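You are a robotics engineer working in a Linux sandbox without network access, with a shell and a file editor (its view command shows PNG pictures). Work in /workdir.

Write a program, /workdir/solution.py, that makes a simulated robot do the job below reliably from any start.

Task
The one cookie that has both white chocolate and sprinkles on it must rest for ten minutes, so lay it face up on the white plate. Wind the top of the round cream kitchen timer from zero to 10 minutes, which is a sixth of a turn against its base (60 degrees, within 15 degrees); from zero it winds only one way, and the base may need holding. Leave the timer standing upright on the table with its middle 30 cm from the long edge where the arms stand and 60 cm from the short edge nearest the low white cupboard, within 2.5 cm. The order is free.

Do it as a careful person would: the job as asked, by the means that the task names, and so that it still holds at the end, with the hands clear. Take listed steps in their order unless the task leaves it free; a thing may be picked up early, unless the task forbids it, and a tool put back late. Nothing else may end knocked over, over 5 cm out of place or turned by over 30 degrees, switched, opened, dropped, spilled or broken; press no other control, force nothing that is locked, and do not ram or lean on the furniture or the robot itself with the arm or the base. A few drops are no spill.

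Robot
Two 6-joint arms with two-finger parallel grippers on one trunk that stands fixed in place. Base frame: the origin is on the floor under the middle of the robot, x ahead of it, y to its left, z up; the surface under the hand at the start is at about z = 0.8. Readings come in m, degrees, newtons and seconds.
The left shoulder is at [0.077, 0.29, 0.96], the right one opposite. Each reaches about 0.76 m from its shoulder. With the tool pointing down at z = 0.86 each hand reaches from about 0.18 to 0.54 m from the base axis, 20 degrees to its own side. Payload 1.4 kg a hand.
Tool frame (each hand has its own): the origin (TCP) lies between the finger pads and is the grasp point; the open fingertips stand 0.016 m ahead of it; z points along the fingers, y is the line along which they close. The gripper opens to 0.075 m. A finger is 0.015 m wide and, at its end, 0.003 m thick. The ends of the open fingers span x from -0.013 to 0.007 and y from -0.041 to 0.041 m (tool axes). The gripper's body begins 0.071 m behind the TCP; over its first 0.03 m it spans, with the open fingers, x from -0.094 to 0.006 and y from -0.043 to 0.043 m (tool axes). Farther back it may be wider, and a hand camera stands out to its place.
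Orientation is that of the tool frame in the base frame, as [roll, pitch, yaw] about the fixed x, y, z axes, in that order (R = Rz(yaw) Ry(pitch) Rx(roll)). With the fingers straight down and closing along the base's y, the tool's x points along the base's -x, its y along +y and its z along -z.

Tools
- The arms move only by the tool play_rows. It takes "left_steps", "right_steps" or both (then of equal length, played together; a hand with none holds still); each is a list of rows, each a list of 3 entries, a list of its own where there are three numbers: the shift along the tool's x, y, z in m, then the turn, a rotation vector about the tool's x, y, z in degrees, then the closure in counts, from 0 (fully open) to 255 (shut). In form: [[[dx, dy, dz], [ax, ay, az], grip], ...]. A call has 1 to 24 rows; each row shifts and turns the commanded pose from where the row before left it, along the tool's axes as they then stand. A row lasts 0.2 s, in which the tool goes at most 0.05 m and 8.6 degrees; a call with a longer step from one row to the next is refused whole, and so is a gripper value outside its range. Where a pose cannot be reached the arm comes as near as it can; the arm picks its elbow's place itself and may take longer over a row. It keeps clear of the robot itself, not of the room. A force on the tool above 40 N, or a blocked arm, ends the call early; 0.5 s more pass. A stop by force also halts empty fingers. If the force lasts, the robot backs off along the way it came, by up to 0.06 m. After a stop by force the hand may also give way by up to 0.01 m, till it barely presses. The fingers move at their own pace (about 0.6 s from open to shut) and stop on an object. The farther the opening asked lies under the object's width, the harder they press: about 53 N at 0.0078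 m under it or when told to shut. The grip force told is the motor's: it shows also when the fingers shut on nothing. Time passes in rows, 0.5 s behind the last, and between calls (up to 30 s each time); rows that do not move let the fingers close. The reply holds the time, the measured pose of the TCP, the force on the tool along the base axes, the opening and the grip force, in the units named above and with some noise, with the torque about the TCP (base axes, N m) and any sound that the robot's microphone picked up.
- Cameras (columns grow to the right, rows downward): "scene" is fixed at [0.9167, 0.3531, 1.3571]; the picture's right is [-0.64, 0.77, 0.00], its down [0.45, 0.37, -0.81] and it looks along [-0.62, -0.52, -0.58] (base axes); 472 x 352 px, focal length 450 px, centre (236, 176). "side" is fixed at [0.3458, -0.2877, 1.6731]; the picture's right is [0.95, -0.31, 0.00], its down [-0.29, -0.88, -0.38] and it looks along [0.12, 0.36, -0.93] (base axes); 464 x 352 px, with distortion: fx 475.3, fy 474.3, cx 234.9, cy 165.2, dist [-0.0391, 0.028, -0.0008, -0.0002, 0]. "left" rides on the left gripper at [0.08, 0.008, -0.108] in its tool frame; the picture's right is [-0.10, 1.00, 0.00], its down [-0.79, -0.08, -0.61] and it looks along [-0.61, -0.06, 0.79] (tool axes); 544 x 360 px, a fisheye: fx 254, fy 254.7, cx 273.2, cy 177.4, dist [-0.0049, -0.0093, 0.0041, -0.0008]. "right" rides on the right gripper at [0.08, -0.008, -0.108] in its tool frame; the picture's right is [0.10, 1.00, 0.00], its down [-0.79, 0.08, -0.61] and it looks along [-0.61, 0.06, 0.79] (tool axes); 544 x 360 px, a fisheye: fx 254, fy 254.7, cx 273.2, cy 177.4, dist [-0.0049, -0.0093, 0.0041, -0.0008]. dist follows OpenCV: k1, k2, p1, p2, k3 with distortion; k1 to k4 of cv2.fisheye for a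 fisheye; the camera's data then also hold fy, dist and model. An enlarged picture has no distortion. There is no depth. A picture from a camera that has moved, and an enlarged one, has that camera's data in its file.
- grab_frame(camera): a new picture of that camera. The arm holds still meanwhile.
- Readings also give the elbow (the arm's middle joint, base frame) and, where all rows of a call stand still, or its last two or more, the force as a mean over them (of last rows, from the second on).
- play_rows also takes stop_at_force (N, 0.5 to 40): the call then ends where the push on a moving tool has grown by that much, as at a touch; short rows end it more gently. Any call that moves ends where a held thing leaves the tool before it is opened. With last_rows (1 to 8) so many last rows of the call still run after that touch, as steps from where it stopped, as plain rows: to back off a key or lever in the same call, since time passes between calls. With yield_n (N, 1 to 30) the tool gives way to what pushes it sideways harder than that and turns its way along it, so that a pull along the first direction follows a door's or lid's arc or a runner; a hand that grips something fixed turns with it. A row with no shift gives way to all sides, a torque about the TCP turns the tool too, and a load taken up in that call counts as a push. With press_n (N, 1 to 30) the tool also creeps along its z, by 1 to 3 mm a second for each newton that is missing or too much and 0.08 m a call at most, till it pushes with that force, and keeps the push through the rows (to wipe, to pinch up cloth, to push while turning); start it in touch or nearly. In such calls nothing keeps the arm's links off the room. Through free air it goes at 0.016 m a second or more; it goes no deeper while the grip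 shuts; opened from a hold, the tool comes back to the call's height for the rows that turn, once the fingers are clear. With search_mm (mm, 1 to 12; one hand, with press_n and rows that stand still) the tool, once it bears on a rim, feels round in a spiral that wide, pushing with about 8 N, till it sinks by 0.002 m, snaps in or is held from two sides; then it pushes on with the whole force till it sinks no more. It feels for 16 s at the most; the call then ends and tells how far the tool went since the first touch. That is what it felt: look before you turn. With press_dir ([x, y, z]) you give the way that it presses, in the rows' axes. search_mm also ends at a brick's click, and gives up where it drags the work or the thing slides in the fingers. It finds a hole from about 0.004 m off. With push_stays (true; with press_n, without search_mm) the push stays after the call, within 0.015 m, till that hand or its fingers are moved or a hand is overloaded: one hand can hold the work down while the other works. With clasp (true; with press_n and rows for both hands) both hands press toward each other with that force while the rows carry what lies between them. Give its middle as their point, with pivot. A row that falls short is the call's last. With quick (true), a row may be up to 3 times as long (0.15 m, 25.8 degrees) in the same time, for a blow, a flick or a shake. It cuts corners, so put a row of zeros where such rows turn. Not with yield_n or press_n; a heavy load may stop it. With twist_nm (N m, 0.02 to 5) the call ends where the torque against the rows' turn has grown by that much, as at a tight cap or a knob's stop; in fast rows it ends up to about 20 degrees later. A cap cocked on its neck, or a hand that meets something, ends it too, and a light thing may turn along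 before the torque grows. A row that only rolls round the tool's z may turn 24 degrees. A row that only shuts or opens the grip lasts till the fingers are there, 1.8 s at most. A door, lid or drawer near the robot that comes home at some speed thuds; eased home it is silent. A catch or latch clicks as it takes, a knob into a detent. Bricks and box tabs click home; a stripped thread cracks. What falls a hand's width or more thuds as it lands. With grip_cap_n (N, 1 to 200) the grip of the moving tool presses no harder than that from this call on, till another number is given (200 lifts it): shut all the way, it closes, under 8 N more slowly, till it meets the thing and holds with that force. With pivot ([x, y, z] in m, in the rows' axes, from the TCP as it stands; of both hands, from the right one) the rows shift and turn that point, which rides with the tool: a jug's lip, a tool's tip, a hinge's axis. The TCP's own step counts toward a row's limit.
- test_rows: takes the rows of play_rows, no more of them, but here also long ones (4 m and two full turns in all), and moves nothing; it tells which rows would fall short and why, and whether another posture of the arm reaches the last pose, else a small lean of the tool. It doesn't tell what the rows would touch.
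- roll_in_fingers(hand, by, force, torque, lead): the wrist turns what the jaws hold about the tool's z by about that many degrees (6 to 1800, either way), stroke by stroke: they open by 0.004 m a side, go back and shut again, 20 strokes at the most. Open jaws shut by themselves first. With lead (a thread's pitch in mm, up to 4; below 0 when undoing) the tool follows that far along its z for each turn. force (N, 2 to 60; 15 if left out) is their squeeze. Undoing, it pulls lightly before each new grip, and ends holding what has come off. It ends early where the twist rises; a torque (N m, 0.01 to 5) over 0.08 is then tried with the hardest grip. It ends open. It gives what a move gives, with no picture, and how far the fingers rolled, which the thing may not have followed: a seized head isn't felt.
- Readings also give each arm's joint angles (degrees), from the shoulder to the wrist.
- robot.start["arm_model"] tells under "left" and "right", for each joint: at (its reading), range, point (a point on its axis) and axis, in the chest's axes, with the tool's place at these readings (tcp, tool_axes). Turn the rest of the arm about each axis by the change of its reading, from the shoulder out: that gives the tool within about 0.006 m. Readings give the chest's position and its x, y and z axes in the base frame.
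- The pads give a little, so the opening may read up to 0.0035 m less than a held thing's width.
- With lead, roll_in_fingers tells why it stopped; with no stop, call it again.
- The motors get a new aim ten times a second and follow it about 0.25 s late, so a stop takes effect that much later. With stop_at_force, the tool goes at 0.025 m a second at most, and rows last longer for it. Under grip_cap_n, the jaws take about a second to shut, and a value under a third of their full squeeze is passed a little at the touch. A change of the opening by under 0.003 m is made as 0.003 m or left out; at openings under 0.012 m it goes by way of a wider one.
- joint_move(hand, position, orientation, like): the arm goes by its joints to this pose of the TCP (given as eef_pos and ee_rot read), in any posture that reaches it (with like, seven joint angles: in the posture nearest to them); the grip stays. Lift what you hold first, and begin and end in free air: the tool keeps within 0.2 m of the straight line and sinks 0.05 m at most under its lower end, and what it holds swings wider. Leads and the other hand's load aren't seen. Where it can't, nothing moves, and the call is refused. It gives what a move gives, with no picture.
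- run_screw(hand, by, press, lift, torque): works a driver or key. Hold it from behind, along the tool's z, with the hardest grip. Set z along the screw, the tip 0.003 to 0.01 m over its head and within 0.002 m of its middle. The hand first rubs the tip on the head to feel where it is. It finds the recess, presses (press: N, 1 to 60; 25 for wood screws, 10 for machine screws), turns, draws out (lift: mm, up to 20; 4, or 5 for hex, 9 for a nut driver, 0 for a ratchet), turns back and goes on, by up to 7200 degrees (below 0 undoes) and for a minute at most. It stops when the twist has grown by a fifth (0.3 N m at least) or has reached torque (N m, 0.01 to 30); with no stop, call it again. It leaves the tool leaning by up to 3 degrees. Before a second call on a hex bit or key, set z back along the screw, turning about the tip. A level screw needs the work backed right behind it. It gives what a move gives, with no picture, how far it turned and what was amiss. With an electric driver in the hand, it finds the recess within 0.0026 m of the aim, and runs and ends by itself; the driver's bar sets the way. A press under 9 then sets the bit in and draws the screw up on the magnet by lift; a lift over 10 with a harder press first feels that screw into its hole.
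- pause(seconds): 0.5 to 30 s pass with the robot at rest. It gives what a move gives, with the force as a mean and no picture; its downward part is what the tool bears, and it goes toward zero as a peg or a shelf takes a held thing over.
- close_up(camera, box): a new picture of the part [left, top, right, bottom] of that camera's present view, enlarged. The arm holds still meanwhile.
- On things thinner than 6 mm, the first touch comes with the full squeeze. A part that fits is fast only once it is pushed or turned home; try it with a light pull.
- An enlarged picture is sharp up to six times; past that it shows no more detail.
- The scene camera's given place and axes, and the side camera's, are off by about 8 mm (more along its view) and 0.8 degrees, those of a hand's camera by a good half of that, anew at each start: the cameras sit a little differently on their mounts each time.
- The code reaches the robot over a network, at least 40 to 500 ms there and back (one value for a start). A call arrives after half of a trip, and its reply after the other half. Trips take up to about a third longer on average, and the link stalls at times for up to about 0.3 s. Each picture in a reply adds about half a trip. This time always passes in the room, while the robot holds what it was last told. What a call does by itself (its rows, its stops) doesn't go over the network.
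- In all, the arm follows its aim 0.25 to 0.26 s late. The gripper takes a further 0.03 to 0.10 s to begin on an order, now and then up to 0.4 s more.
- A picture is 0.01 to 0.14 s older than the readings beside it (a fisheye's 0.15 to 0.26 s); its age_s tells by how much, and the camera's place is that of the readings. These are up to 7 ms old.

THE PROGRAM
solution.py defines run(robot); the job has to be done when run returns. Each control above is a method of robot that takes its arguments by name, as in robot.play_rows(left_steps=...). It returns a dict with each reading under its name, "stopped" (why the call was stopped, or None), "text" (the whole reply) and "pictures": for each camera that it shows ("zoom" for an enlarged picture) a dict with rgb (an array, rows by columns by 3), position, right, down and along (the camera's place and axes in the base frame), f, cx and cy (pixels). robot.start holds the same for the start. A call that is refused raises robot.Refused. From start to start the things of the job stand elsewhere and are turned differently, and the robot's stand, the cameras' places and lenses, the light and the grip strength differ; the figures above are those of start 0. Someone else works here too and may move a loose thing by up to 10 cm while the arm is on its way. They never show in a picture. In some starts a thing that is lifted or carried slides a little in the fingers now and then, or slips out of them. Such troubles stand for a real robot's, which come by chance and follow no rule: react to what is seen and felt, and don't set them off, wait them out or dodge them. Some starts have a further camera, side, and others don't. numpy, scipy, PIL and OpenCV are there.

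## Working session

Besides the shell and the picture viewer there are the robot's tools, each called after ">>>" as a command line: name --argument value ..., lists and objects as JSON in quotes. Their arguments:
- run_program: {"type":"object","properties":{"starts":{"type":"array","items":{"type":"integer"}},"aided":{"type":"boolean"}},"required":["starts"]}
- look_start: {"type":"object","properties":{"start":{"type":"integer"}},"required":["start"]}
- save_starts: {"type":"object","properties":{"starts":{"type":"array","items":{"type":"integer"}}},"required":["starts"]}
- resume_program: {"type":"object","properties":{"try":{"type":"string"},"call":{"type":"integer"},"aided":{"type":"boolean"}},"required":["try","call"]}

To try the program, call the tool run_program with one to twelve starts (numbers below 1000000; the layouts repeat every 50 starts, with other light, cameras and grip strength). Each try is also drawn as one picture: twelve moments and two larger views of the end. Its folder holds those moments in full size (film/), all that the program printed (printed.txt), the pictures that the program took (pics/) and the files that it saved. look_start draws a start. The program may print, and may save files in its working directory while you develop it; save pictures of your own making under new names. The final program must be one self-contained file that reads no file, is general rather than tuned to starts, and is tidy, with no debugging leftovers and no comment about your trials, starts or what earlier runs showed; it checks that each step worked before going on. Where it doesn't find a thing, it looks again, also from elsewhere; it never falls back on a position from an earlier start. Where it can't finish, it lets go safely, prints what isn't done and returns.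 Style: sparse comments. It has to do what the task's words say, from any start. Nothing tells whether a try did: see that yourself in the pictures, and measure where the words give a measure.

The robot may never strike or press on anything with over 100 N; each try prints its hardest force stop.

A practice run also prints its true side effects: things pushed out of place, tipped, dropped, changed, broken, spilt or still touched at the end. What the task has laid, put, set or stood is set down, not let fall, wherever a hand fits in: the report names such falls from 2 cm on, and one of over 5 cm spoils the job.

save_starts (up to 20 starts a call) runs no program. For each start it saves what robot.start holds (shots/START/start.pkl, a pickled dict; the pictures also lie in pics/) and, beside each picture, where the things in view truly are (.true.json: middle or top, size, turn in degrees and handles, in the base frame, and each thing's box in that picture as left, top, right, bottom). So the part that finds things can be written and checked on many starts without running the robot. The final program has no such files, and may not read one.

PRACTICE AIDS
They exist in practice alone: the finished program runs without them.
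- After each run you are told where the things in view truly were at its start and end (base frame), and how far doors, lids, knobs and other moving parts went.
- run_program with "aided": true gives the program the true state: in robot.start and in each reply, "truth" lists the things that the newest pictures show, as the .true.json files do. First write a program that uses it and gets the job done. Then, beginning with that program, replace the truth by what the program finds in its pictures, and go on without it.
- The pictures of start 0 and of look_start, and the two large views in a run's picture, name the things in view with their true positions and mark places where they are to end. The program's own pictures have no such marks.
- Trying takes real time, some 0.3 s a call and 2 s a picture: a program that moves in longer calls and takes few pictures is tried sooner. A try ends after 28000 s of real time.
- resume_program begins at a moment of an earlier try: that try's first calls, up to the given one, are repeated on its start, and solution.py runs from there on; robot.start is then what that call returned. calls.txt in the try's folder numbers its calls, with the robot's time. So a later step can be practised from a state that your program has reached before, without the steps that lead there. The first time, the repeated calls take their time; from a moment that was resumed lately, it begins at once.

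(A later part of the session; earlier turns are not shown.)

```bash
cd /workdir; awk '$1>=36' runs/030_start0/trace.txt | grep -v -e 'park(' -e fit_timer | cut -c1-190
```

```text
 36  57.1     settle(left, [601.7, 83.3, 858.8], R(h-21.8 t38.0 r0.0))
 36  57.1       move(left, [601.7, 83.3, 858.8], R(h-21.8 t38.0 r0.0)) @ ([601.2, 83.0, 858.0] R(h-22.1 t37.7 r0.3)) o75.0/0.1 f[-4.1, 2.2, 0.2]
 37  60.3     look(left) -> V12 err [-2.6, 1.0, 1.3] rest [-2.0, 2.1, -2.4] n5
 38  60.3     sight_timer(V12, [640.6, 67.8, 800.1]) -> ([642.1, 67.3, 800.5] V13)
 39  60.3     settle(left, [635.6, 69.9, 859.2], R(h-21.8 t38.0 r0.0))
 39  60.3       move(left, [635.6, 69.9, 859.2], R(h-21.8 t38.0 r0.0)) @ ([636.9, 68.4, 860.5] R(h-22.0 t38.9 r0.2)) o75.0/0.1 f[-13.0, 6.5, -0.5]
 40  63.1     look(left) -> V14 err [-2.0, -0.3, 1.6] rest [-2.0, 1.4, -2.1] n6
 41  63.1     sight_timer(V14, [642.1, 67.3, 800.5]) -> ([642.5, 67.1, 800.5] V15)
 42  63.1     settle(left, [636.1, 69.7, 859.1], R(h-21.8 t38.0 r0.0))
 42  63.1     fingers(left, 0) @ ([638.1, 67.9, 860.6] R(h-22.1 t39.1 r0.4)) o60.5/41.7 f[-1.2, 0.9, 0.5]
 43  66.8   settle(left, [638.1, 67.9, 878.6], R(h-22.1 t39.1 r0.4))
 43  66.8     move(left, [638.1, 67.9, 878.6], R(h-22.1 t39.1 r0.4)) @ ([632.4, 69.9, 864.5] R(h-22.1 t36.6 r0.2)) o60.5/41.1 f[-10.0, 4.1, -3.2]
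 44  68.0     move(left, [638.1, 67.9, 878.6], R(h-22.1 t39.1 r0.4)) @ ([636.1, 67.6, 868.4] R(h-22.3 t37.8 r0.0)) o60.5/41.5 f[10.6, -4.3, -0.3]
 45  69.2     move(left, [638.1, 67.9, 878.6], R(h-22.1 t39.1 r0.4)) @ ([636.7, 68.8, 874.3] R(h-22.1 t38.5 r0.2)) o60.5/41.7 f[14.1, -5.5, -0.7]
 46  70.5   glide(left, [525.2, 116.2, 876.7], R(h8.8 t38.0 r0.0))
 46  70.5     move(left, [599.5, 84.6, 875.1], R(h-11.8 t38.3 r0.1), 0.015, 6) @ ([600.5, 85.7, 874.0] R(h-12.2 t38.5 r0.4)) o60.5/41.8 f[12.0, -5.0, -1.2]
 47  71.9     move(left, [562.4, 100.4, 875.9], R(h-1.5 t38.2 r0.1), 0.015, 6) @ ([563.3, 98.6, 877.3] R(h-1.7 t38.1 r0.2)) o60.5/41.6 f[2.0, 0.1, -2.8]
 48  73.1     move(left, [525.2, 116.2, 876.7], R(h8.8 t38.0 r-0.0), 0.015, 6) @ ([525.2, 116.2, 877.7] R(h9.3 t38.3 r-0.3)) o60.5/41.4 f[3.7, -1.4, -4.1]
 49  74.5   look(left) -> V16 err [-3.3, 0.6, 2.1] rest [-1.9, -0.0, -1.1] n7
 50  74.5   sight_timer(V16, [532.0, 117.2, 818.0]) -> ([529.0, 114.4, 819.1] V17)
 51  74.5   touch_down(left, [527.8, 117.8, 859.3], R(h8.8 t38.0 r0.0), 0.002)
 51  74.5     move(left, [527.8, 117.8, 873.4], R(h8.8 t38.0 r0.0)) @ ([526.1, 116.1, 878.0] R(h9.2 t38.3 r-0.3)) o60.5/41.1 f[-2.4, 1.3, -1.9]
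 52  77.6     move(left, [527.8, 117.8, 873.0], R(h8.8 t38.0 r0.0)) @ ([528.3, 116.7, 877.0] R(h8.7 t38.6 r0.0)) o60.5/41.7 f[-3.7, 1.8, -1.2]
 53  78.8     move(left, [527.8, 117.8, 872.0], R(h8.8 t38.0 r0.0)) @ ([529.8, 117.6, 875.8] R(h8.7 t38.6 r-0.5)) o60.5/42.0 f[0.5, -0.4, 0.5]
 54  80.0     move(left, [527.8, 117.8, 870.8], R(h8.8 t38.0 r0.0)) @ ([527.5, 118.3, 866.1] R(h8.6 t37.5 r0.3)) o60.5/41.6 f[-3.7, 2.5, -1.5]
 55  81.2     move(left, [527.8, 117.8, 861.1], R(h8.8 t38.0 r0.0)) @ ([529.4, 117.6, 865.2] R(h8.7 t37.9 r0.1)) o60.5/41.9 f[1.2, -1.1, 1.2]
 56  82.5     move(left, [529.4, 117.6, 860.2], R(h8.7 t37.9 r0.1)) @ ([530.2, 117.0, 860.1] R(h8.8 t37.8 r0.2)) o60.5/41.8 f[1.5, -1.8, 1.1]
 57  83.7     move(left, [527.8, 117.8, 855.1], R(h8.8 t38.0 r0.0)) @ ([533.4, 115.0, 859.6] R(h8.9 t39.2 r-0.3)) o60.5/41.4 f[3.7, -1.7, 1.9]
 58  84.9     move(left, [533.4, 115.0, 854.6], R(h8.9 t39.2 r-0.3)) @ ([533.7, 115.5, 859.3] R(h9.0 t39.2 r-0.2)) o60.5/41.8 f[1.6, -1.4, 4.4]
 59  86.2     move(left, [533.7, 115.5, 868.5], R(h9.0 t39.2 r-0.2), 0.010) @ ([533.8, 116.6, 859.7] R(h9.1 t39.2 r-0.2)) o60.5/41.4 f[-1.2, -0.2, 1.4]
 60  87.4   fingers(left, 0.075) @ ([533.2, 116.3, 859.7] R(h9.0 t39.1 r-0.1)) o75.0/0.1 f[-1.2, 0.1, -0.5]
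 61  88.4   move(left, [514.5, 113.4, 905.0], R(h9.0 t39.1 r-0.1), 0.015) @ ([514.1, 116.0, 896.2] R(h8.8 t38.4 r0.2)) o75.0/0.1 f[1.9, -0.1, -2.3]
 62  89.8   move(left, [210.0, 380.0, 970.0], R(h0.0 t0.0 r0.0)) @ ([206.6, 375.8, 968.1] R(h0.6 t1.1 r-0.4)) o75.0/0.1 f[1.3, -0.3, 0.7]
 63  92.7 find_things()
 64  92.7   find_plate(V18) -> [530.4, -101.1, 800.0]
 64  92.7   find_timer(V18) -> [539.7, 114.4, 800.0]
 64  92.7     sight_timer(V18, [532.0, 117.2, 800.0]) -> ([539.7, 114.4, 801.0] V19)
 65  92.7   find_cookie(V18) -> [387.8, -180.5, 800.0]
 65  92.7     sight_cookie(V18, [387.8, -179.5, 800.0], 0.200) -> (0.468 [387.8, -180.5, 800.0])
 66  92.7 lay_cookie()
 66  92.7   take_cookie(W(right c0.0 [387.8, -180.5, 800.0] h20 t18))
 66  92.7     glide(right, [356.0, -192.1, 901.8], R(h20.0 t18.0 r0.0))
 66  92.7       move(right, [247.3, -330.6, 957.5], R(h7.4 t5.3 r1.8), 0.015, 6) @ ([241.6, -329.2, 961.0] R(h7.7 t4.8 r1.9)) o75.0/0.0 f[-0.9, -0.6, 1.0]
 67  99.6       move(right, [283.5, -284.4, 938.9], R(h11.6 t9.5 r1.5), 0.015, 6) @ ([281.5, -282.3, 939.4] R(h11.5 t9.7 r1.7)) o75.0/0.1 f[2.0, 0.0, 2.5]
 68 101.3       move(right, [319.8, -238.3, 920.3], R(h15.9 t13.7 r0.9), 0.015, 6) @ ([317.3, -238.7, 917.3] R(h15.9 t13.3 r1.1)) o75.0/0.1 f[-0.9, -0.2, 0.0]
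 69 103.0       move(right, [356.0, -192.1, 901.8], R(h20.0 t18.0 r0.0), 0.015, 6) @ ([356.3, -194.4, 902.0] R(h20.0 t17.8 r-0.1)) o75.0/0.1 f[-3.5, -0.9, 0.1]
 70 104.6     look(right) -> V20 err [-3.0, -3.6, -0.0] rest [-0.4, -1.5, -0.5] n4
 71 104.6     sight_cookie(V20, [387.8, -180.5, 800.0], 0.120) -> (0.424 [387.8, -184.5, 800.0])
 72 104.6     settle(right, [383.6, -186.1, 838.8], R(h20.0 t18.0 r0.0))
 72 104.6       move(right, [383.6, -186.1, 838.8], R(h20.0 t18.0 r0.0)) @ ([388.6, -186.1, 841.5] R(h19.7 t18.6 r-0.1)) o75.0/0.0 f[-1.8, -1.0, 1.0]
 73 107.8       move(right, [383.6, -186.1, 838.8], R(h20.0 t18.0 r0.0)) @ ([385.2, -185.2, 839.0] R(h20.2 t18.1 r-0.1)) o75.0/0.0 f[0.1, -0.6, 1.1]
 74 109.0     look(right) -> V21 err [-1.6, -4.3, -0.2] rest [0.6, -1.6, -0.4] n5
 75 109.0     sight_cookie(V21, [387.8, -184.5, 800.0], 0.120) -> (0.308 [385.8, -184.5, 800.0])
 76 109.0     touch_down(right, [381.6, -186.1, 816.8], R(h20.0 t18.0 r0.0), 0.008)
 76 109.0       move(right, [381.6, -186.1, 834.0], R(h20.0 t18.0 r0.0)) @ ([380.7, -186.7, 832.8] R(h20.2 t17.6 r-0.1)) o75.0/0.1 f[1.4, -0.6, 1.2]
 77 111.7       move(right, [381.6, -186.1, 827.8], R(h20.0 t18.0 r0.0)) @ ([381.9, -185.5, 829.2] R(h20.0 t18.0 r-0.1)) o75.0/0.0 f[2.9, 1.6, 2.3]
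 78 113.0       move(right, [381.6, -186.1, 824.2], R(h20.0 t18.0 r0.0)) @ ([381.1, -185.6, 824.8] R(h20.0 t18.1 r-0.1)) o75.0/0.1 f[-1.7, -0.4, 2.4]
 79 114.2       move(right, [381.6, -186.1, 819.8], R(h20.0 t18.0 r0.0)) @ ([381.2, -186.1, 820.0] R(h19.9 t18.1 r-0.1)) o75.0/0.0 f[0.0, 0.5, 1.4]
 80 115.5       move(right, [381.6, -186.1, 815.0], R(h20.0 t18.0 r0.0)) @ ([381.2, -185.5, 818.0] R(h20.0 t18.0 r-0.1)) o74.9/0.2 f[-2.2, -1.1, 5.0]
 81 116.7       move(right, [381.2, -185.5, 813.0], R(h20.0 t18.0 r-0.1)) @ ([381.3, -185.8, 817.5] R(h20.0 t18.0 r-0.1)) o74.9/0.1 f[-4.3, -1.5, 8.8]
 82 117.9       move(right, [381.3, -185.8, 825.0], R(h20.0 t18.0 r-0.1), 0.010) @ ([381.3, -185.8, 818.1] R(h20.0 t18.0 r-0.1)) o75.0/0.1 f[-3.5, -1.0, 2.9]
 83 119.1     look(right) -> V22 err [-1.6, -3.6, -0.2] rest [0.5, -0.8, -0.2] n6
 84 119.1     sight_cookie(V22, [385.8, -184.5, 800.0], 0.120) -> (0.370 [389.8, -182.5, 800.0])
 85 119.1     pinch(right, 0.061, 0.047)
 85 119.1       fingers(right, 0.061) @ ([381.2, -184.7, 818.1] R(h20.2 t18.0 r0.0)) o61.0/0.1 f[-4.8, -1.8, 4.3]
 86 121.6       fingers(right, 0.065) @ ([382.0, -185.5, 818.2] R(h20.2 t17.9 r-0.1)) o64.9/0.1 f[-2.9, -1.4, 4.0]
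 87 122.4       fingers(right, 0.060) @ ([381.7, -184.7, 818.2] R(h20.3 t17.9 r-0.1)) o59.9/0.0 f[-2.6, -1.4, 3.2]
 88 123.2       fingers(right, 0.064) @ ([382.3, -186.2, 818.5] R(h20.3 t17.9 r-0.4)) o63.8/0.0 f[-3.5, -2.0, 3.8]
 89 124.2       fingers(right, 0.059) @ ([382.2, -186.0, 818.4] R(h20.2 t17.8 r-0.3)) o58.8/0.0 f[-4.5, -2.0, 2.2]
 90 125.3       fingers(right, 0.063) @ ([382.7, -187.2, 818.6] R(h20.1 t17.8 r-0.8)) o62.6/0.2 f[-3.2, -1.1, 2.9]
 91 126.1       fingers(right, 0.058) @ ([383.6, -185.9, 818.5] R(h20.2 t18.2 r-0.6)) o57.7/0.0 f[-0.9, -1.0, 3.2]
 92 126.9       fingers(right, 0.062) @ ([384.2, -187.4, 818.7] R(h20.1 t18.1 r-0.9)) o61.6/0.0 f[-2.1, -1.2, 4.4]
 93 127.9       fingers(right, 0.057) @ ([383.8, -186.7, 818.6] R(h20.2 t18.0 r-0.7)) o56.5/0.0 f[-2.9, -2.7, 2.8]
 94 128.8       fingers(right, 0.060) @ ([384.3, -187.5, 819.1] R(h20.1 t18.0 r-1.0)) o60.5/0.0 f[-2.3, -2.8, 3.6]
 95 129.6       fingers(right, 0.056) @ ([384.1, -187.0, 818.9] R(h20.1 t17.9 r-0.8)) o56.2/4.2 f[-2.9, -2.8, 3.3]
 96 130.4   settle(right, [384.1, -187.0, 849.8], R(h20.0 t18.0 r0.0))
 96 130.4     move(right, [384.1, -187.0, 849.8], R(h20.0 t18.0 r0.0)) @ ([377.4, -188.1, 837.7] R(h20.2 t15.9 r-0.1)) o56.2/3.6 f[-0.3, -0.2, -2.0]
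 97 132.0     move(right, [384.1, -187.0, 849.8], R(h20.0 t18.0 r0.0)) @ ([382.6, -186.4, 850.4] R(h19.9 t17.6 r0.2)) o56.2/3.7 f[0.1, 0.1, -2.6]
 98 133.2   glide(right, [526.3, -102.8, 849.8], R(h22.9 t18.0 r0.0))
 98 133.2     move(right, [430.5, -158.6, 850.2], R(h20.9 t17.7 r0.1), 0.015, 6) @ ([434.3, -158.5, 858.7] R(h20.9 t19.5 r0.2)) o56.2/3.8 f[-5.1, -2.6, -0.3]
 99 134.7     move(right, [478.4, -130.7, 850.0], R(h21.9 t17.9 r0.1), 0.015, 6) @ ([476.0, -130.1, 848.9] R(h22.0 t17.5 r-0.0)) o56.2/4.0 f[-5.4, -3.7, -0.5]
100 136.1     move(right, [526.3, -102.8, 849.8], R(h22.9 t18.0 r0.0), 0.015, 6) @ ([527.0, -104.4, 850.8] R(h22.5 t17.9 r0.0)) o56.2/4.0 f[-9.5, -4.6, 0.1]
102 137.5   find_plate(V23) -> [530.4, -101.1, 800.0]
102 137.5   touch_down(right, [526.3, -102.8, 821.8], R(h22.9 t18.0 r0.0), 0.003)
102 137.5     move(right, [526.3, -102.8, 845.8], R(h22.9 t18.0 r0.0)) @ ([526.3, -104.1, 846.2] R(h22.7 t17.5 r-0.0)) o56.2/4.5 f[-0.9, -0.2, 1.1]
103 139.0     move(right, [526.3, -102.8, 841.2], R(h22.9 t18.0 r0.0)) @ ([527.4, -102.3, 841.1] R(h22.9 t18.1 r-0.1)) o56.2/4.3 f[4.4, 1.7, 1.2]
104 140.2     move(right, [526.3, -102.8, 836.1], R(h22.9 t18.0 r0.0)) @ ([527.3, -102.3, 838.3] R(h22.9 t18.1 r-0.1)) o56.2/3.4 f[2.0, 0.0, 0.6]
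105 141.5     move(right, [526.3, -102.8, 833.3], R(h22.9 t18.0 r0.0)) @ ([527.0, -102.5, 833.4] R(h23.0 t17.9 r-0.1)) o56.2/4.0 f[-1.2, -0.7, 1.5]
106 142.7     move(right, [526.3, -102.8, 828.4], R(h22.9 t18.0 r0.0)) @ ([526.7, -101.9, 829.7] R(h23.0 t18.0 r-0.1)) o56.2/3.3 f[5.5, 2.0, 0.6]
107 143.9     move(right, [526.3, -102.8, 824.7], R(h22.9 t18.0 r0.0)) @ ([525.4, -102.3, 825.2] R(h23.1 t17.9 r-0.1)) o56.2/3.4 f[0.8, -0.5, 3.5]
108 145.2     move(right, [526.3, -102.8, 820.2], R(h22.9 t18.0 r0.0)) @ ([525.6, -102.8, 825.0] R(h23.0 t18.0 r-0.1)) o56.2/3.6 f[5.0, 3.0, 5.7]
109 146.4     move(right, [525.6, -102.8, 820.0], R(h23.0 t18.0 r-0.1)) @ ([525.6, -102.8, 824.6] R(h23.0 t18.0 r-0.2)) o56.2/3.5 f[-0.5, -1.3, 5.9]
110 147.6     move(right, [525.6, -102.8, 834.0], R(h23.0 t18.0 r-0.2), 0.010) @ ([525.7, -103.3, 825.4] R(h23.0 t18.0 r-0.2)) o56.2/3.9 f[-5.1, -2.8, 2.4]
111 148.9   fingers(right, 0.066) @ ([526.1, -103.7, 825.4] R(h23.1 t18.0 r-0.3)) o66.1/0.0 f[-5.5, -3.2, 1.1]
112 149.9   move(right, [517.5, -107.2, 905.0], R(h23.1 t18.0 r-0.3), 0.015) @ ([514.9, -108.0, 884.7] R(h23.3 t15.6 r-0.3)) o66.2/0.0 f[2.5, -0.5, -1.0]
113 151.7   move(right, [507.4, -111.1, 910.0], R(h23.3 t15.6 r-0.3), 0.020) @ ([506.6, -111.7, 910.1] R(h23.3 t15.6 r-0.3)) o75.0/0.0 f[-5.7, -3.4, -3.1]
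114 152.9   move(right, [210.0, -380.0, 970.0], R(h0.0 t0.0 r0.0)) @ ([213.3, -376.4, 974.4] R(h-0.2 t1.1 r0.1)) o75.0/0.1 f[2.0, 0.3, 2.6]
115 155.8 find_things()
116 155.8   find_plate(V24) -> [530.4, -101.1, 800.0]
116 155.8   find_timer(V24) -> [539.8, 114.2, 800.0]
116 155.8     sight_timer(V24, [539.7, 114.4, 800.0]) -> ([539.8, 114.2, 800.9] V25)
117 155.8   find_cookie(V24) -> [529.4, -99.1, 805.0]
117 155.8     sight_cookie(V24, [530.4, -101.1, 805.0], 0.200) -> (0.449 [529.4, -99.1, 805.0])
118 155.8 wind()
118 155.8   read_dial() -> True zero 110 wound 1
118 155.8     glide(left, [510.9, 148.7, 901.4], R(h-50.0 t30.0 r0.0))
118 155.8       move(left, [250.1, 343.3, 958.6], R(h-6.6 t5.4 r-1.9), 0.015, 6) @ ([244.7, 345.6, 961.3] R(h-6.7 t4.8 r-2.1)) o75.0/0.0 f[-1.7, 1.4, -0.5]
119 160.0       move(left, [293.5, 310.9, 949.0], R(h-13.8 t9.6 r-2.9), 0.015, 6) @ ([295.3, 309.5, 949.4] R(h-13.7 t9.4 r-2.7)) o75.0/0.1 f[-2.7, 1.3, -1.2]
120 161.6       move(left, [337.0, 278.4, 939.5], R(h-21.1 t13.8 r-3.4), 0.015, 6) @ ([337.8, 279.8, 939.8] R(h-20.5 t13.5 r-3.2)) o75.0/0.1 f[-5.3, 1.3, -1.4]
121 163.1       move(left, [380.5, 246.0, 930.0], R(h-28.4 t18.0 r-3.4), 0.015, 6) @ ([380.1, 245.6, 929.8] R(h-28.6 t18.3 r-3.4)) o75.0/0.1 f[-3.9, 2.0, -2.1]
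122 164.5       move(left, [424.0, 213.5, 920.4], R(h-35.7 t22.1 r-2.8), 0.015, 6) @ ([423.4, 213.3, 922.9] R(h-35.7 t21.9 r-3.0)) o75.0/0.1 f[-6.6, 1.1, -2.1]
123 165.9       move(left, [467.4, 181.1, 910.9], R(h-42.9 t26.1 r-1.6), 0.015, 6) @ ([466.4, 180.6, 911.3] R(h-42.5 t26.0 r-1.5)) o75.0/0.0 f[-5.1, 1.4, -0.3]
124 167.3       move(left, [510.9, 148.7, 901.4], R(h-50.0 t30.0 r0.0), 0.015, 6) @ ([511.7, 148.0, 902.5] R(h-50.1 t30.0 r0.1)) o75.0/0.0 f[-8.6, 3.7, -1.8]
125 168.8     look(left) -> V26 err [-2.4, 4.1, 0.4] rest [-0.2, 2.9, 0.1] n8
126 168.8     sight_timer(V26, [539.8, 114.2, 800.0]) -> ([537.2, 116.2, 800.3] V27)
127 168.8     find_mark(V27, [537.2, 116.2, 800.3]) -> 111.231
128 172.0   twist_dial(63)
128 172.0     take_timer(W(left c0.4 [539.8, 114.2, 843.0] h9 t18)) -> [539.3, 114.2, 801.6]
128 172.0       glide(left, [506.3, 109.0, 901.8], R(h8.8 t18.0 r0.0))
128 172.0         move(left, [509.8, 130.1, 902.7], R(h-20.4 t24.0 r-1.4), 0.015, 6) @ ([514.4, 127.3, 905.5] R(h-21.4 t25.0 r-1.7)) o75.0/0.1 f[-0.9, 0.4, 1.0]
129 174.2         move(left, [506.3, 109.0, 901.8], R(h8.8 t18.0 r0.0), 0.015, 6) @ ([506.0, 110.7, 901.3] R(h8.6 t17.8 r0.1)) o75.0/0.0 f[4.3, -2.6, 1.6]
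130 176.0       look(left) -> V28 err [-0.6, 0.2, 1.6] rest [-0.7, -0.3, -0.3] n9
131 176.0       sight_timer(V28, [539.8, 114.2, 800.0]) -> ([538.5, 115.0, 800.9] V29)
132 176.0       settle(left, [499.5, 108.9, 860.6], R(h8.8 t18.0 r0.0))
132 176.0         move(left, [499.5, 108.9, 860.6], R(h8.8 t18.0 r0.0)) @ ([496.7, 108.8, 855.2] R(h8.9 t17.1 r0.5)) o75.0/0.1 f[4.5, -1.5, 1.5]
133 179.6         move(left, [499.5, 108.9, 860.6], R(h8.8 t18.0 r0.0)) @ ([499.6, 108.9, 856.9] R(h9.1 t17.6 r0.2)) o75.0/0.1 f[3.1, -1.3, -0.6]
134 180.8       look(left) -> V30 err [-0.7, 0.2, 1.4] rest [-0.5, -0.5, -0.3] n10
135 180.8       sight_timer(V30, [538.5, 115.0, 800.9]) -> ([538.8, 114.1, 800.8] V31)
136 180.8       settle(left, [534.4, 113.5, 860.6], R(h8.8 t18.0 r0.0))
136 180.8         move(left, [534.4, 113.5, 860.6], R(h8.8 t18.0 r0.0)) @ ([535.9, 111.1, 868.2] R(h9.4 t18.9 r-0.3)) o75.0/0.1 f[-10.1, 3.4, -0.3]
137 184.6         move(left, [534.4, 113.5, 860.6], R(h8.8 t18.0 r0.0)) @ ([534.6, 112.9, 861.9] R(h8.6 t18.1 r-0.0)) o75.0/0.0 f[-9.7, 3.3, -0.6]
138 185.8       look(left) -> V32 err [-0.8, -2.1, 2.8] rest [-1.0, -1.9, 0.5] n11
139 185.8       sight_timer(V32, [538.8, 114.1, 800.8]) -> ([539.3, 114.2, 801.6] V33)
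140 185.8       settle(left, [534.9, 113.5, 861.4], R(h8.8 t18.0 r0.0))
140 185.8         move(left, [534.9, 113.5, 861.4], R(h8.8 t18.0 r0.0)) @ ([534.4, 112.0, 861.7] R(h8.4 t17.8 r0.2)) o75.0/0.0 f[-6.9, 2.2, -0.3]
141 189.5       fingers(left, 0) @ ([534.8, 113.6, 861.1] R(h8.6 t17.6 r0.2)) o60.6/41.7 f[4.6, -2.1, 3.4]
142 191.3     move(left, [534.8, 113.6, 833.1], R(h8.6 t17.6 r0.2), 0.010) @ ([534.5, 113.5, 859.6] R(h8.5 t18.4 r-0.1)) o60.6/41.2 f[6.2, -2.6, 12.0]
143 192.6     move(left, [536.4, 118.1, 859.6], R(h-54.4 t18.4 r-0.1)) @ ([539.2, 115.5, 859.5] R(h-54.0 t19.5 r0.1)) o60.6/42.1 f[-3.4, 0.1, 8.5]
144 196.4     move(left, [539.2, 115.5, 886.0], R(h-54.0 t19.5 r0.1), 0.010) @ ([533.6, 117.5, 861.4] R(h-54.2 t17.8 r-0.9)) o60.6/41.3 f[-13.2, 4.4, -0.6]
145 197.6     fingers(left, 0.075) @ ([534.7, 118.1, 859.1] R(h-54.4 t17.6 r-0.9)) o74.6/0.0 f[-6.3, 1.6, 0.3]
146 198.6     move(left, [529.8, 125.7, 905.0], R(h-54.4 t17.6 r-0.9), 0.015) @ ([531.4, 123.4, 896.3] R(h-54.4 t16.9 r-1.3)) o74.6/0.1 f[-3.5, 0.8, -0.8]
147 200.1   read_dial() -> True zero 47 wound 58
147 200.1     glide(left, [510.9, 148.7, 901.4], R(h-50.0 t30.0 r0.0))
147 200.1       move(left, [510.9, 148.7, 901.4], R(h-50.0 t30.0 r0.0), 0.015, 6) @ ([511.6, 150.6, 900.2] R(h-50.6 t29.3 r0.4)) o74.6/0.0 f[8.1, -2.0, 0.4]
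148 201.3     look(left) -> V34 err [-1.0, 1.1, 1.8] rest [1.2, 0.2, 1.3] n12
149 201.3     sight_timer(V34, [539.8, 114.2, 800.0]) -> ([536.5, 116.6, 801.8] V35)
150 201.3     find_mark(V35, [536.5, 116.6, 801.8]) -> 105.440
151 204.7   move(left, [210.0, 380.0, 970.0], R(h0.0 t0.0 r0.0)) @ ([212.1, 379.3, 970.5] R(h0.5 t1.0 r-0.6)) o74.6/0.0 f[2.7, -0.8, -1.1]
152 207.4 find_things()
153 207.4   find_plate(V36) -> [530.4, -101.1, 800.0]
153 207.4   find_timer(V36) -> [536.9, 116.0, 800.0]
153 207.4     sight_timer(V36, [539.8, 114.2, 800.0]) -> ([536.9, 116.0, 801.1] V37)
154 207.4   find_cookie(V36) -> [530.4, -101.1, 805.0]
154 207.4     sight_cookie(V36, [529.4, -99.1, 805.0], 0.200) -> (0.429 [530.4, -101.1, 805.0])
```

View /workdir/runs/030_start0/film.png

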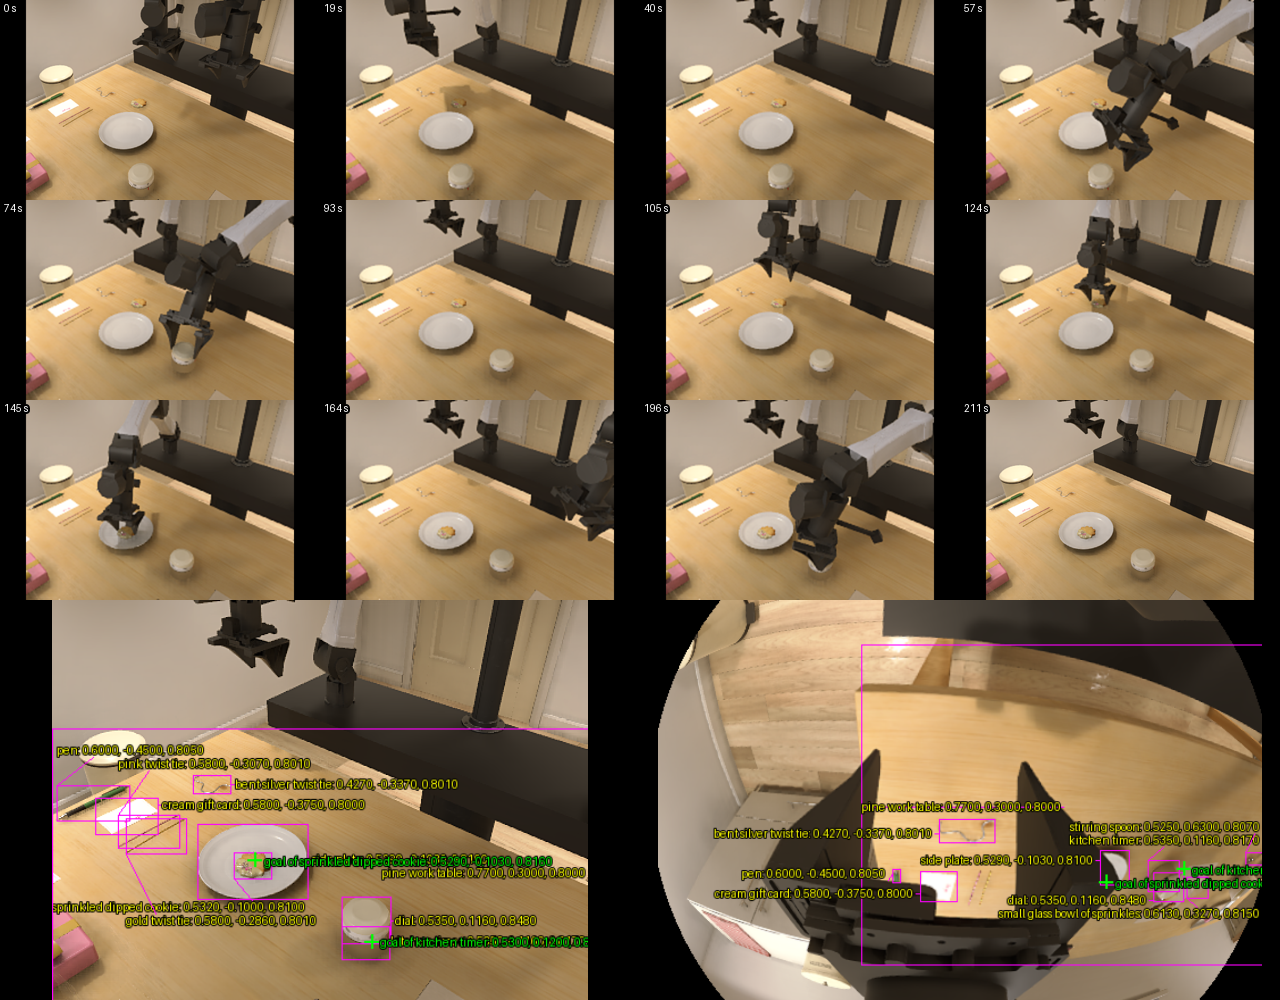

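```bash
cd /workdir; ls runs/030_start0 runs/030_start0/film; ls runs/030_start0/pics | tail -5; head -c 600 runs/030_start0/printed.txt
```

```text
runs/030_start0:
calls.txt
film
film.png
log.pkl
pics
printed.txt
solution.py
trace.txt
views.pkl

runs/030_start0/film:
00_0s.png
01_19s.png
02_40s.png
03_57s.png
04_74s.png
05_93s.png
06_105s.png
07_124s.png
08_145s.png
09_164s.png
10_196s.png
11_211s.png
178_scene.png
179_zoom.json
179_zoom.png
180_zoom.json
180_zoom.png
Done.
```

>>> run_program --starts '[1,2,3,4,5,6,7,8]'

```text
start 1: the program ran to its end; ended at 450 s after 271 calls; force stops 0; side effects: none; picture: runs/031_start1/film.png
truly, at the start (base frame, m): sprinkled dipped cookie middle [0.372, -0.178, 0.804], turned 147.0 degrees; side plate middle [0.624, -0.167, 0.81], turned 115.0 degrees; dial middle [0.533, 0.002, 0.848], turned to 0.0 degrees (shut 0.0, open 355.0); kitchen timer middle [0.533, 0.002, 0.817], turned -66.0 degrees; pine work table top [0.77, 0.3, 0.8], turned -90.0 degrees; bent silver twist tie middle [0.427, -0.337, 0.801]; gold twist tie middle [0.58, -0.286, 0.801]; pink twist tie middle [0.58, -0.307, 0.801]; small steel spoon middle [0.656, 0.174, 0.805], turned -102.0 degrees; small glass bowl of sprinkles middle [0.613, 0.327, 0.815], turned -90.0 degrees; cream gift card middle [0.58, -0.375, 0.8], turned -4.0 degrees; near right dipped cookie middle [0.665, 0.26, 0.804], turned -90.0 degrees; sheet of baking paper middle [0.67, 0.294, 0.8], its own corners [[0.527, 0.373, 0.8], [0.528, 0.214, 0.8], [0.813, 0.215, 0.8], [0.812, 0.374, 0.8]], 100% lying open
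truly, at the end (base frame, m): sprinkled dipped cookie middle [0.619, -0.169, 0.81], turned 153.0 degrees; side plate middle [0.624, -0.167, 0.81], turned 115.0 degrees; dial middle [0.532, 0.115, 0.848], turned to 60.0 degrees (shut 0.0, open 355.0); kitchen timer middle [0.532, 0.115, 0.817], turned -86.0 degrees; pine work table top [0.77, 0.3, 0.8], turned -90.0 degrees; bent silver twist tie middle [0.427, -0.337, 0.801]; cream gift card middle [0.58, -0.375, 0.8], turned -4.0 degrees; pink twist tie middle [0.58, -0.307, 0.801]; gold twist tie middle [0.58, -0.286, 0.801]; stirring spoon middle [0.525, 0.63, 0.807], turned -82.0 degrees; pen middle [0.6, -0.45, 0.805], turned -2.0 degrees; small glass bowl of sprinkles middle [0.613, 0.327, 0.815], turned -90.0 degrees
truly, parts that move: dial turns from 0 (shut) to 355 (open) degrees: 0 at the start, 0 to 61.8 on the way, 60 at the end
Looking again: the cookie is no longer where it was.
Done.

start 2: the program ran to its end; ended at 338 s after 236 calls; force stops 0; side effects: none; picture: runs/031_start2/film.png
truly, at the start (base frame, m): sprinkled dipped cookie middle [0.415, 0.008, 0.804], turned 77.0 degrees; side plate middle [0.487, -0.178, 0.81], turned 167.0 degrees; dial middle [0.566, 0.016, 0.848], turned to 0.0 degrees (shut 0.0, open 355.0); kitchen timer middle [0.566, 0.016, 0.817], turned 98.0 degrees; pine work table top [0.72, 0.3, 0.8], turned -90.0 degrees; bent silver twist tie middle [0.377, -0.337, 0.801]; gold twist tie middle [0.53, -0.286, 0.801]; pink twist tie middle [0.53, -0.307, 0.801]; small steel spoon middle [0.606, 0.174, 0.805], turned -102.0 degrees; small glass bowl of sprinkles middle [0.563, 0.327, 0.815], turned -90.0 degrees; near right dipped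 cookie middle [0.615, 0.26, 0.804], turned -90.0 degrees; cream gift card middle [0.53, -0.375, 0.8], turned -4.0 degrees; sheet of baking paper middle [0.62, 0.294, 0.8], its own corners [[0.477, 0.373, 0.8], [0.478, 0.214, 0.8], [0.763, 0.215, 0.8], [0.762, 0.374, 0.8]], 100% lying open; far right dipped cookie middle [0.68, 0.251, 0.804], turned -90.0 degrees; pen middle [0.55, -0.45, 0.805], turned -2.0 degrees
truly, at the end (base frame, m): sprinkled dipped cookie middle [0.482, -0.177, 0.81], turned 66.0 degrees; side plate middle [0.487, -0.178, 0.81], turned 167.0 degrees; dial middle [0.48, 0.12, 0.848], turned to 60.2 degrees (shut 0.0, open 355.0); kitchen timer middle [0.48, 0.12, 0.817], turned 179.0 degrees; pine work table top [0.72, 0.3, 0.8], turned -90.0 degrees; bent silver twist tie middle [0.377, -0.337, 0.801]; cream gift card middle [0.53, -0.375, 0.8], turned -4.0 degrees; pink twist tie middle [0.53, -0.307, 0.801]; gold twist tie middle [0.53, -0.286, 0.801]; pen middle [0.55, -0.45, 0.805], turned -2.0 degrees; stirring spoon middle [0.475, 0.63, 0.807], turned -82.0 degrees; small glass bowl of sprinkles middle [0.563, 0.327, 0.815], turned -90.0 degrees
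truly, parts that move: dial turns from 0 (shut) to 355 (open) degrees: 0 at the start, 0 to 61.8 on the way, 60.2 at the end
Looking again: the timer is no longer where it was.
Looking again: the right arm was stopped: stopped in row 5 (right hand): the held thing left the tool; the commanded pose is now the measured one.
Done.

start 3: the program ran to its end; ended at 121 s after 63 calls; force stops 0; side effects: none; picture: runs/031_start3/film.png
truly, at the start (base frame, m): sprinkled dipped cookie middle [0.336, -0.017, 0.804], turned 85.0 degrees; side plate middle [0.599, -0.107, 0.81], turned 16.0 degrees; dial middle [0.442, 0.095, 0.848], turned to 0.0 degrees (shut 0.0, open 355.0); kitchen timer middle [0.442, 0.095, 0.817], turned 69.0 degrees; pine work table top [0.72, 0.35, 0.8], turned -90.0 degrees; bent silver twist tie middle [0.377, -0.287, 0.801]; gold twist tie middle [0.53, -0.236, 0.801]; pink twist tie middle [0.53, -0.257, 0.801]; small glass bowl of sprinkles middle [0.563, 0.377, 0.815], turned -90.0 degrees; small steel spoon middle [0.606, 0.224, 0.805], turned -102.0 degrees; cream gift card middle [0.53, -0.325, 0.8], turned -4.0 degrees; near right dipped cookie middle [0.615, 0.31, 0.804], turned -90.0 degrees; sheet of baking paper middle [0.62, 0.344, 0.8], its own corners [[0.477, 0.423, 0.8], [0.478, 0.264, 0.8], [0.763, 0.265, 0.8], [0.762, 0.424, 0.8]], 100% lying open; pen middle [0.55, -0.4, 0.805], turned -2.0 degrees; far right dipped cookie middle [0.68, 0.301, 0.804], turned -90.0 degrees; far left dipped cookie middle [0.685, 0.364, 0.804], turned -90.0 degrees
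truly, at the end (base frame, m): sprinkled dipped cookie middle [0.336, -0.017, 0.804], turned 85.0 degrees; side plate middle [0.599, -0.107, 0.81], turned 16.0 degrees; dial middle [0.465, 0.168, 0.848], turned to 0.2 degrees (shut 0.0, open 355.0); kitchen timer middle [0.465, 0.168, 0.817], turned -171.0 degrees; pine work table top [0.72, 0.35, 0.8], turned -90.0 degrees; bent silver twist tie middle [0.377, -0.287, 0.801]; cream gift card middle [0.53, -0.325, 0.8], turned -4.0 degrees; pen middle [0.55, -0.4, 0.805], turned -2.0 degrees; small glass bowl of sprinkles middle [0.563, 0.377, 0.815], turned -90.0 degrees; pink twist tie middle [0.53, -0.257, 0.801]; gold twist tie middle [0.53, -0.236, 0.801]; stirring spoon middle [0.475, 0.68, 0.807], turned -82.0 degrees; near right dipped cookie middle [0.615, 0.31, 0.804], turned -90.0 degrees; sheet of baking paper middle [0.62, 0.344, 0.8], its own corners [[0.477, 0.423, 0.8], [0.478, 0.264, 0.8], [0.763, 0.265, 0.8], [0.762, 0.424, 0.8]], 100% lying open
truly, parts that move: dial turns from 0 (shut) to 355 (open) degrees: 0 at the start, 0 to 0.2 on the way, 0.2 at the end
Stopped: no hand can bring the cookie to the plate. Not done: lay the cookie on the plate, wind the timer.

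start 4: the program ran to its end; ended at 130 s after 81 calls; force stops 0; side effects: none; picture: runs/031_start4/film.png
truly, at the start (base frame, m): sprinkled dipped cookie middle [0.402, -0.034, 0.804], turned 8.0 degrees; side plate middle [0.586, -0.118, 0.81], turned 6.0 degrees; dial middle [0.663, 0.039, 0.848], turned to 0.0 degrees (shut 0.0, open 355.0); kitchen timer middle [0.663, 0.039, 0.817], turned 42.0 degrees; bent silver twist tie middle [0.427, -0.287, 0.801]; gold twist tie middle [0.58, -0.236, 0.801]; pink twist tie middle [0.58, -0.257, 0.801]; cream gift card middle [0.58, -0.325, 0.8], turned -4.0 degrees; pen middle [0.6, -0.4, 0.805], turned -2.0 degrees
truly, at the end (base frame, m): sprinkled dipped cookie middle [0.402, -0.034, 0.804], turned 8.0 degrees; side plate middle [0.586, -0.118, 0.81], turned 6.0 degrees; dial middle [0.529, 0.168, 0.848], turned to 1.1 degrees (shut 0.0, open 355.0); kitchen timer middle [0.529, 0.168, 0.817], turned -39.0 degrees; pine work table top [0.77, 0.35, 0.8], turned -90.0 degrees; bent silver twist tie middle [0.427, -0.287, 0.801]; cream gift card middle [0.58, -0.325, 0.8], turned -4.0 degrees; pen middle [0.6, -0.4, 0.805], turned -2.0 degrees; pink twist tie middle [0.58, -0.257, 0.801]; small glass bowl of sprinkles middle [0.613, 0.377, 0.815], turned -90.0 degrees; gold twist tie middle [0.58, -0.236, 0.801]
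truly, parts that move: dial turns from 0 (shut) to 355 (open) degrees: 0 at the start, 0 to 3.7 on the way, 1.1 at the end
Stopped: no hand can bring the cookie to the plate. Not done: lay the cookie on the plate, wind the timer.

start 5: the program ran to its end; ended at 193 s after 131 calls; force stops 0; side effects: dipped cookie broken; picture: runs/031_start5/film.png
truly, at the start (base frame, m): sprinkled dipped cookie middle [0.506, -0.206, 0.804], turned 90.0 degrees; side plate middle [0.68, -0.14, 0.81], turned -90.0 degrees; dial middle [0.679, 0.004, 0.848], turned to 0.0 degrees (shut 0.0, open 355.0); kitchen timer middle [0.679, 0.004, 0.817], turned -113.0 degrees; pine work table top [0.82, 0.35, 0.8], turned -90.0 degrees; bent silver twist tie middle [0.477, -0.287, 0.801]
truly, at the end (base frame, m): sprinkled dipped cookie middle [7.7, -1.652, -59.996], turned 89.0 degrees; side plate middle [0.68, -0.14, 0.81], turned -90.0 degrees; dial middle [0.584, 0.17, 0.848], turned to 1.0 degrees (shut 0.0, open 355.0); kitchen timer middle [0.584, 0.17, 0.817], turned -101.0 degrees; pine work table top [0.82, 0.35, 0.8], turned -90.0 degrees; bent silver twist tie middle [0.477, -0.287, 0.801]
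truly, parts that move: dial turns from 0 (shut) to 355 (open) degrees: 0 at the start, 0 to 1.8 on the way, 1 at the end
Looking again: the timer is no longer where it was.
heard crash 122
Looking again: the right arm was stopped: stopped in row 1 (right hand): the held thing left the tool; the commanded pose is now the measured one.
Stopped: no hand can bring the cookie to the plate. Not done: lay the cookie on the plate, wind the timer.

start 6: the program ran to its end; ended at 118 s after 58 calls; force stops 0; side effects: none; picture: runs/031_start6/film.png
truly, at the start (base frame, m): sprinkled dipped cookie middle [0.36, 0.008, 0.804], turned 2.0 degrees; side plate middle [0.526, -0.109, 0.81], turned 10.0 degrees; dial middle [0.502, 0.099, 0.848], turned to 0.0 degrees (shut 0.0, open 355.0); kitchen timer middle [0.502, 0.099, 0.817], turned -87.0 degrees; pine work table top [0.77, 0.35, 0.8], turned -90.0 degrees; bent silver twist tie middle [0.427, -0.287, 0.801]; gold twist tie middle [0.58, -0.236, 0.801]; pink twist tie middle [0.58, -0.256, 0.801]; small glass bowl of sprinkles middle [0.613, 0.377, 0.815], turned -90.0 degrees; small steel spoon middle [0.656, 0.224, 0.805], turned -102.0 degrees; cream gift card middle [0.58, -0.325, 0.8], turned -4.0 degrees; near right dipped cookie middle [0.665, 0.31, 0.804], turned -90.0 degrees; sheet of baking paper middle [0.67, 0.344, 0.8], its own corners [[0.527, 0.424, 0.8], [0.528, 0.265, 0.8], [0.813, 0.265, 0.8], [0.812, 0.424, 0.8]], 100% lying open; pen middle [0.6, -0.4, 0.805], turned -2.0 degrees; far right dipped cookie middle [0.73, 0.301, 0.804], turned -90.0 degrees
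truly, at the end (base frame, m): sprinkled dipped cookie middle [0.36, 0.008, 0.804], turned 2.0 degrees; side plate middle [0.526, -0.109, 0.81], turned 10.0 degrees; dial middle [0.535, 0.17, 0.848], turned to 0.4 degrees (shut 0.0, open 355.0); kitchen timer middle [0.535, 0.17, 0.817], turned -77.0 degrees; pine work table top [0.77, 0.35, 0.8], turned -90.0 degrees; bent silver twist tie middle [0.427, -0.287, 0.801]; cream gift card middle [0.58, -0.325, 0.8], turned -4.0 degrees; small glass bowl of sprinkles middle [0.613, 0.377, 0.815], turned -90.0 degrees; pen middle [0.6, -0.4, 0.805], turned -2.0 degrees; pink twist tie middle [0.58, -0.256, 0.801]; gold twist tie middle [0.58, -0.236, 0.801]; stirring spoon middle [0.525, 0.68, 0.807], turned -82.0 degrees
truly, parts that move: dial turns from 0 (shut) to 355 (open) degrees: 0 at the start, 0 to 0.4 on the way, 0.4 at the end
Stopped: no hand can bring the cookie to the plate. Not done: lay the cookie on the plate, wind the timer.

start 7: the program ran to its end; ended at 128 s after 65 calls; force stops 0; side effects: none; picture: runs/031_start7/film.png
truly, at the start (base frame, m): sprinkled dipped cookie middle [0.378, -0.089, 0.804], turned 174.0 degrees; side plate middle [0.625, -0.053, 0.81], turned -64.0 degrees; dial middle [0.679, 0.124, 0.848], turned to 0.0 degrees (shut 0.0, open 355.0); kitchen timer middle [0.679, 0.124, 0.817], turned 145.0 degrees; pine work table top [0.77, 0.4, 0.8], turned -90.0 degrees; bent silver twist tie middle [0.427, -0.237, 0.801]; gold twist tie middle [0.58, -0.186, 0.801]; pink twist tie middle [0.58, -0.207, 0.801]; cream gift card middle [0.58, -0.275, 0.8], turned -4.0 degrees; small steel spoon middle [0.656, 0.274, 0.805], turned -102.0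 degrees; small glass bowl of sprinkles middle [0.613, 0.427, 0.815], turned -90.0 degrees; near right dipped cookie middle [0.665, 0.36, 0.804], turned -90.0 degrees; pen middle [0.6, -0.35, 0.805], turned -2.0 degrees; sheet of baking paper middle [0.67, 0.394, 0.8], its own corners [[0.527, 0.473, 0.8], [0.528, 0.314, 0.8], [0.813, 0.315, 0.8], [0.812, 0.474, 0.8]], 100% lying open
truly, at the end (base frame, m): sprinkled dipped cookie middle [0.378, -0.089, 0.804], turned 174.0 degrees; side plate middle [0.625, -0.053, 0.81], turned -64.0 degrees; dial middle [0.532, 0.213, 0.848], turned to 0.6 degrees (shut 0.0, open 355.0); kitchen timer middle [0.532, 0.213, 0.817], turned -158.0 degrees; pine work table top [0.77, 0.4, 0.8], turned -90.0 degrees; bent silver twist tie middle [0.427, -0.237, 0.801]; pen middle [0.6, -0.35, 0.805], turned -2.0 degrees; cream gift card middle [0.58, -0.275, 0.8], turned -4.0 degrees; small glass bowl of sprinkles middle [0.613, 0.427, 0.815], turned -90.0 degrees; pink twist tie middle [0.58, -0.207, 0.801]
truly, parts that move: dial turns from 0 (shut) to 355 (open) degrees: 0 at the start, 0 to 0.6 on the way, 0.6 at the end
Stopped: no hand can bring the cookie to the plate. Not done: lay the cookie on the plate, wind the timer.

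start 8: the program ran to its end; ended at 323 s after 201 calls; force stops 0; side effects: none; picture: runs/031_start8/film.png
truly, at the start (base frame, m): sprinkled dipped cookie middle [0.446, -0.066, 0.804], turned 175.0 degrees; side plate middle [0.585, -0.145, 0.81], turned 179.0 degrees; dial middle [0.48, 0.078, 0.848], turned to 0.0 degrees (shut 0.0, open 355.0); kitchen timer middle [0.48, 0.078, 0.817], turned 27.0 degrees; pine work table top [0.72, 0.35, 0.8], turned -90.0 degrees; bent silver twist tie middle [0.377, -0.287, 0.801]; gold twist tie middle [0.53, -0.236, 0.801]; pink twist tie middle [0.53, -0.257, 0.801]; cream gift card middle [0.53, -0.325, 0.8], turned -4.0 degrees; small steel spoon middle [0.606, 0.224, 0.805], turned -102.0 degrees; small glass bowl of sprinkles middle [0.563, 0.377, 0.815], turned -90.0 degrees; pen middle [0.55, -0.4, 0.805], turned -2.0 degrees; near right dipped cookie middle [0.615, 0.31, 0.804], turned -90.0 degrees; sheet of baking paper middle [0.62, 0.344, 0.8], its own corners [[0.477, 0.423, 0.8], [0.478, 0.264, 0.8], [0.763, 0.265, 0.8], [0.762, 0.424, 0.8]], 100% lying open
truly, at the end (base frame, m): sprinkled dipped cookie middle [0.446, -0.066, 0.804], turned 175.0 degrees; side plate middle [0.585, -0.145, 0.81], turned 179.0 degrees; dial middle [0.48, 0.078, 0.848], turned to 0.0 degrees (shut 0.0, open 355.0); kitchen timer middle [0.48, 0.078, 0.817], turned 27.0 degrees; pine work table top [0.72, 0.35, 0.8], turned -90.0 degrees; bent silver twist tie middle [0.377, -0.287, 0.801]; cream gift card middle [0.53, -0.325, 0.8], turned -4.0 degrees; small glass bowl of sprinkles middle [0.563, 0.377, 0.815], turned -90.0 degrees; pen middle [0.55, -0.4, 0.805], turned -2.0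 degrees; pink twist tie middle [0.53, -0.257, 0.801]; gold twist tie middle [0.53, -0.236, 0.801]; stirring spoon middle [0.475, 0.68, 0.807], turned -82.0 degrees; near right dipped cookie middle [0.615, 0.31, 0.804], turned -90.0 degrees; sheet of baking paper middle [0.62, 0.344, 0.8], its own corners [[0.477, 0.423, 0.8], [0.478, 0.264, 0.8], [0.763, 0.265, 0.8], [0.762, 0.424, 0.8]], 100% lying open; small steel spoon middle [0.606, 0.224, 0.805], turned -102.0 degrees
truly, parts that move: dial turns from 0 (shut) to 355 (open) degrees: 0 at the start, 0 to 0 on the way, 0 at the end
Looking again: the timer is no longer where it was.
Looking again: the timer is no longer where it was.
Looking again: the timer is no longer where it was.
Looking again: the timer is no longer where it was.
Looking again: the timer is no longer where it was.
Looking again: the timer is no longer where it was.
Looking again: the timer is no longer where it was.
Looking again: the timer is no longer where it was.
Looking again: the timer is no longer where it was.
Looking again: the timer is no longer where it was.
Looking again: the timer is no longer where it was.
Looking again: the timer is no longer where it was.
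Looking again: the timer is no longer where it was.
Looking again: the timer is no longer where it was.
Stopped: too many setbacks. Not done: stand the timer at its place, lay the cookie on the plate, wind the timer.
```

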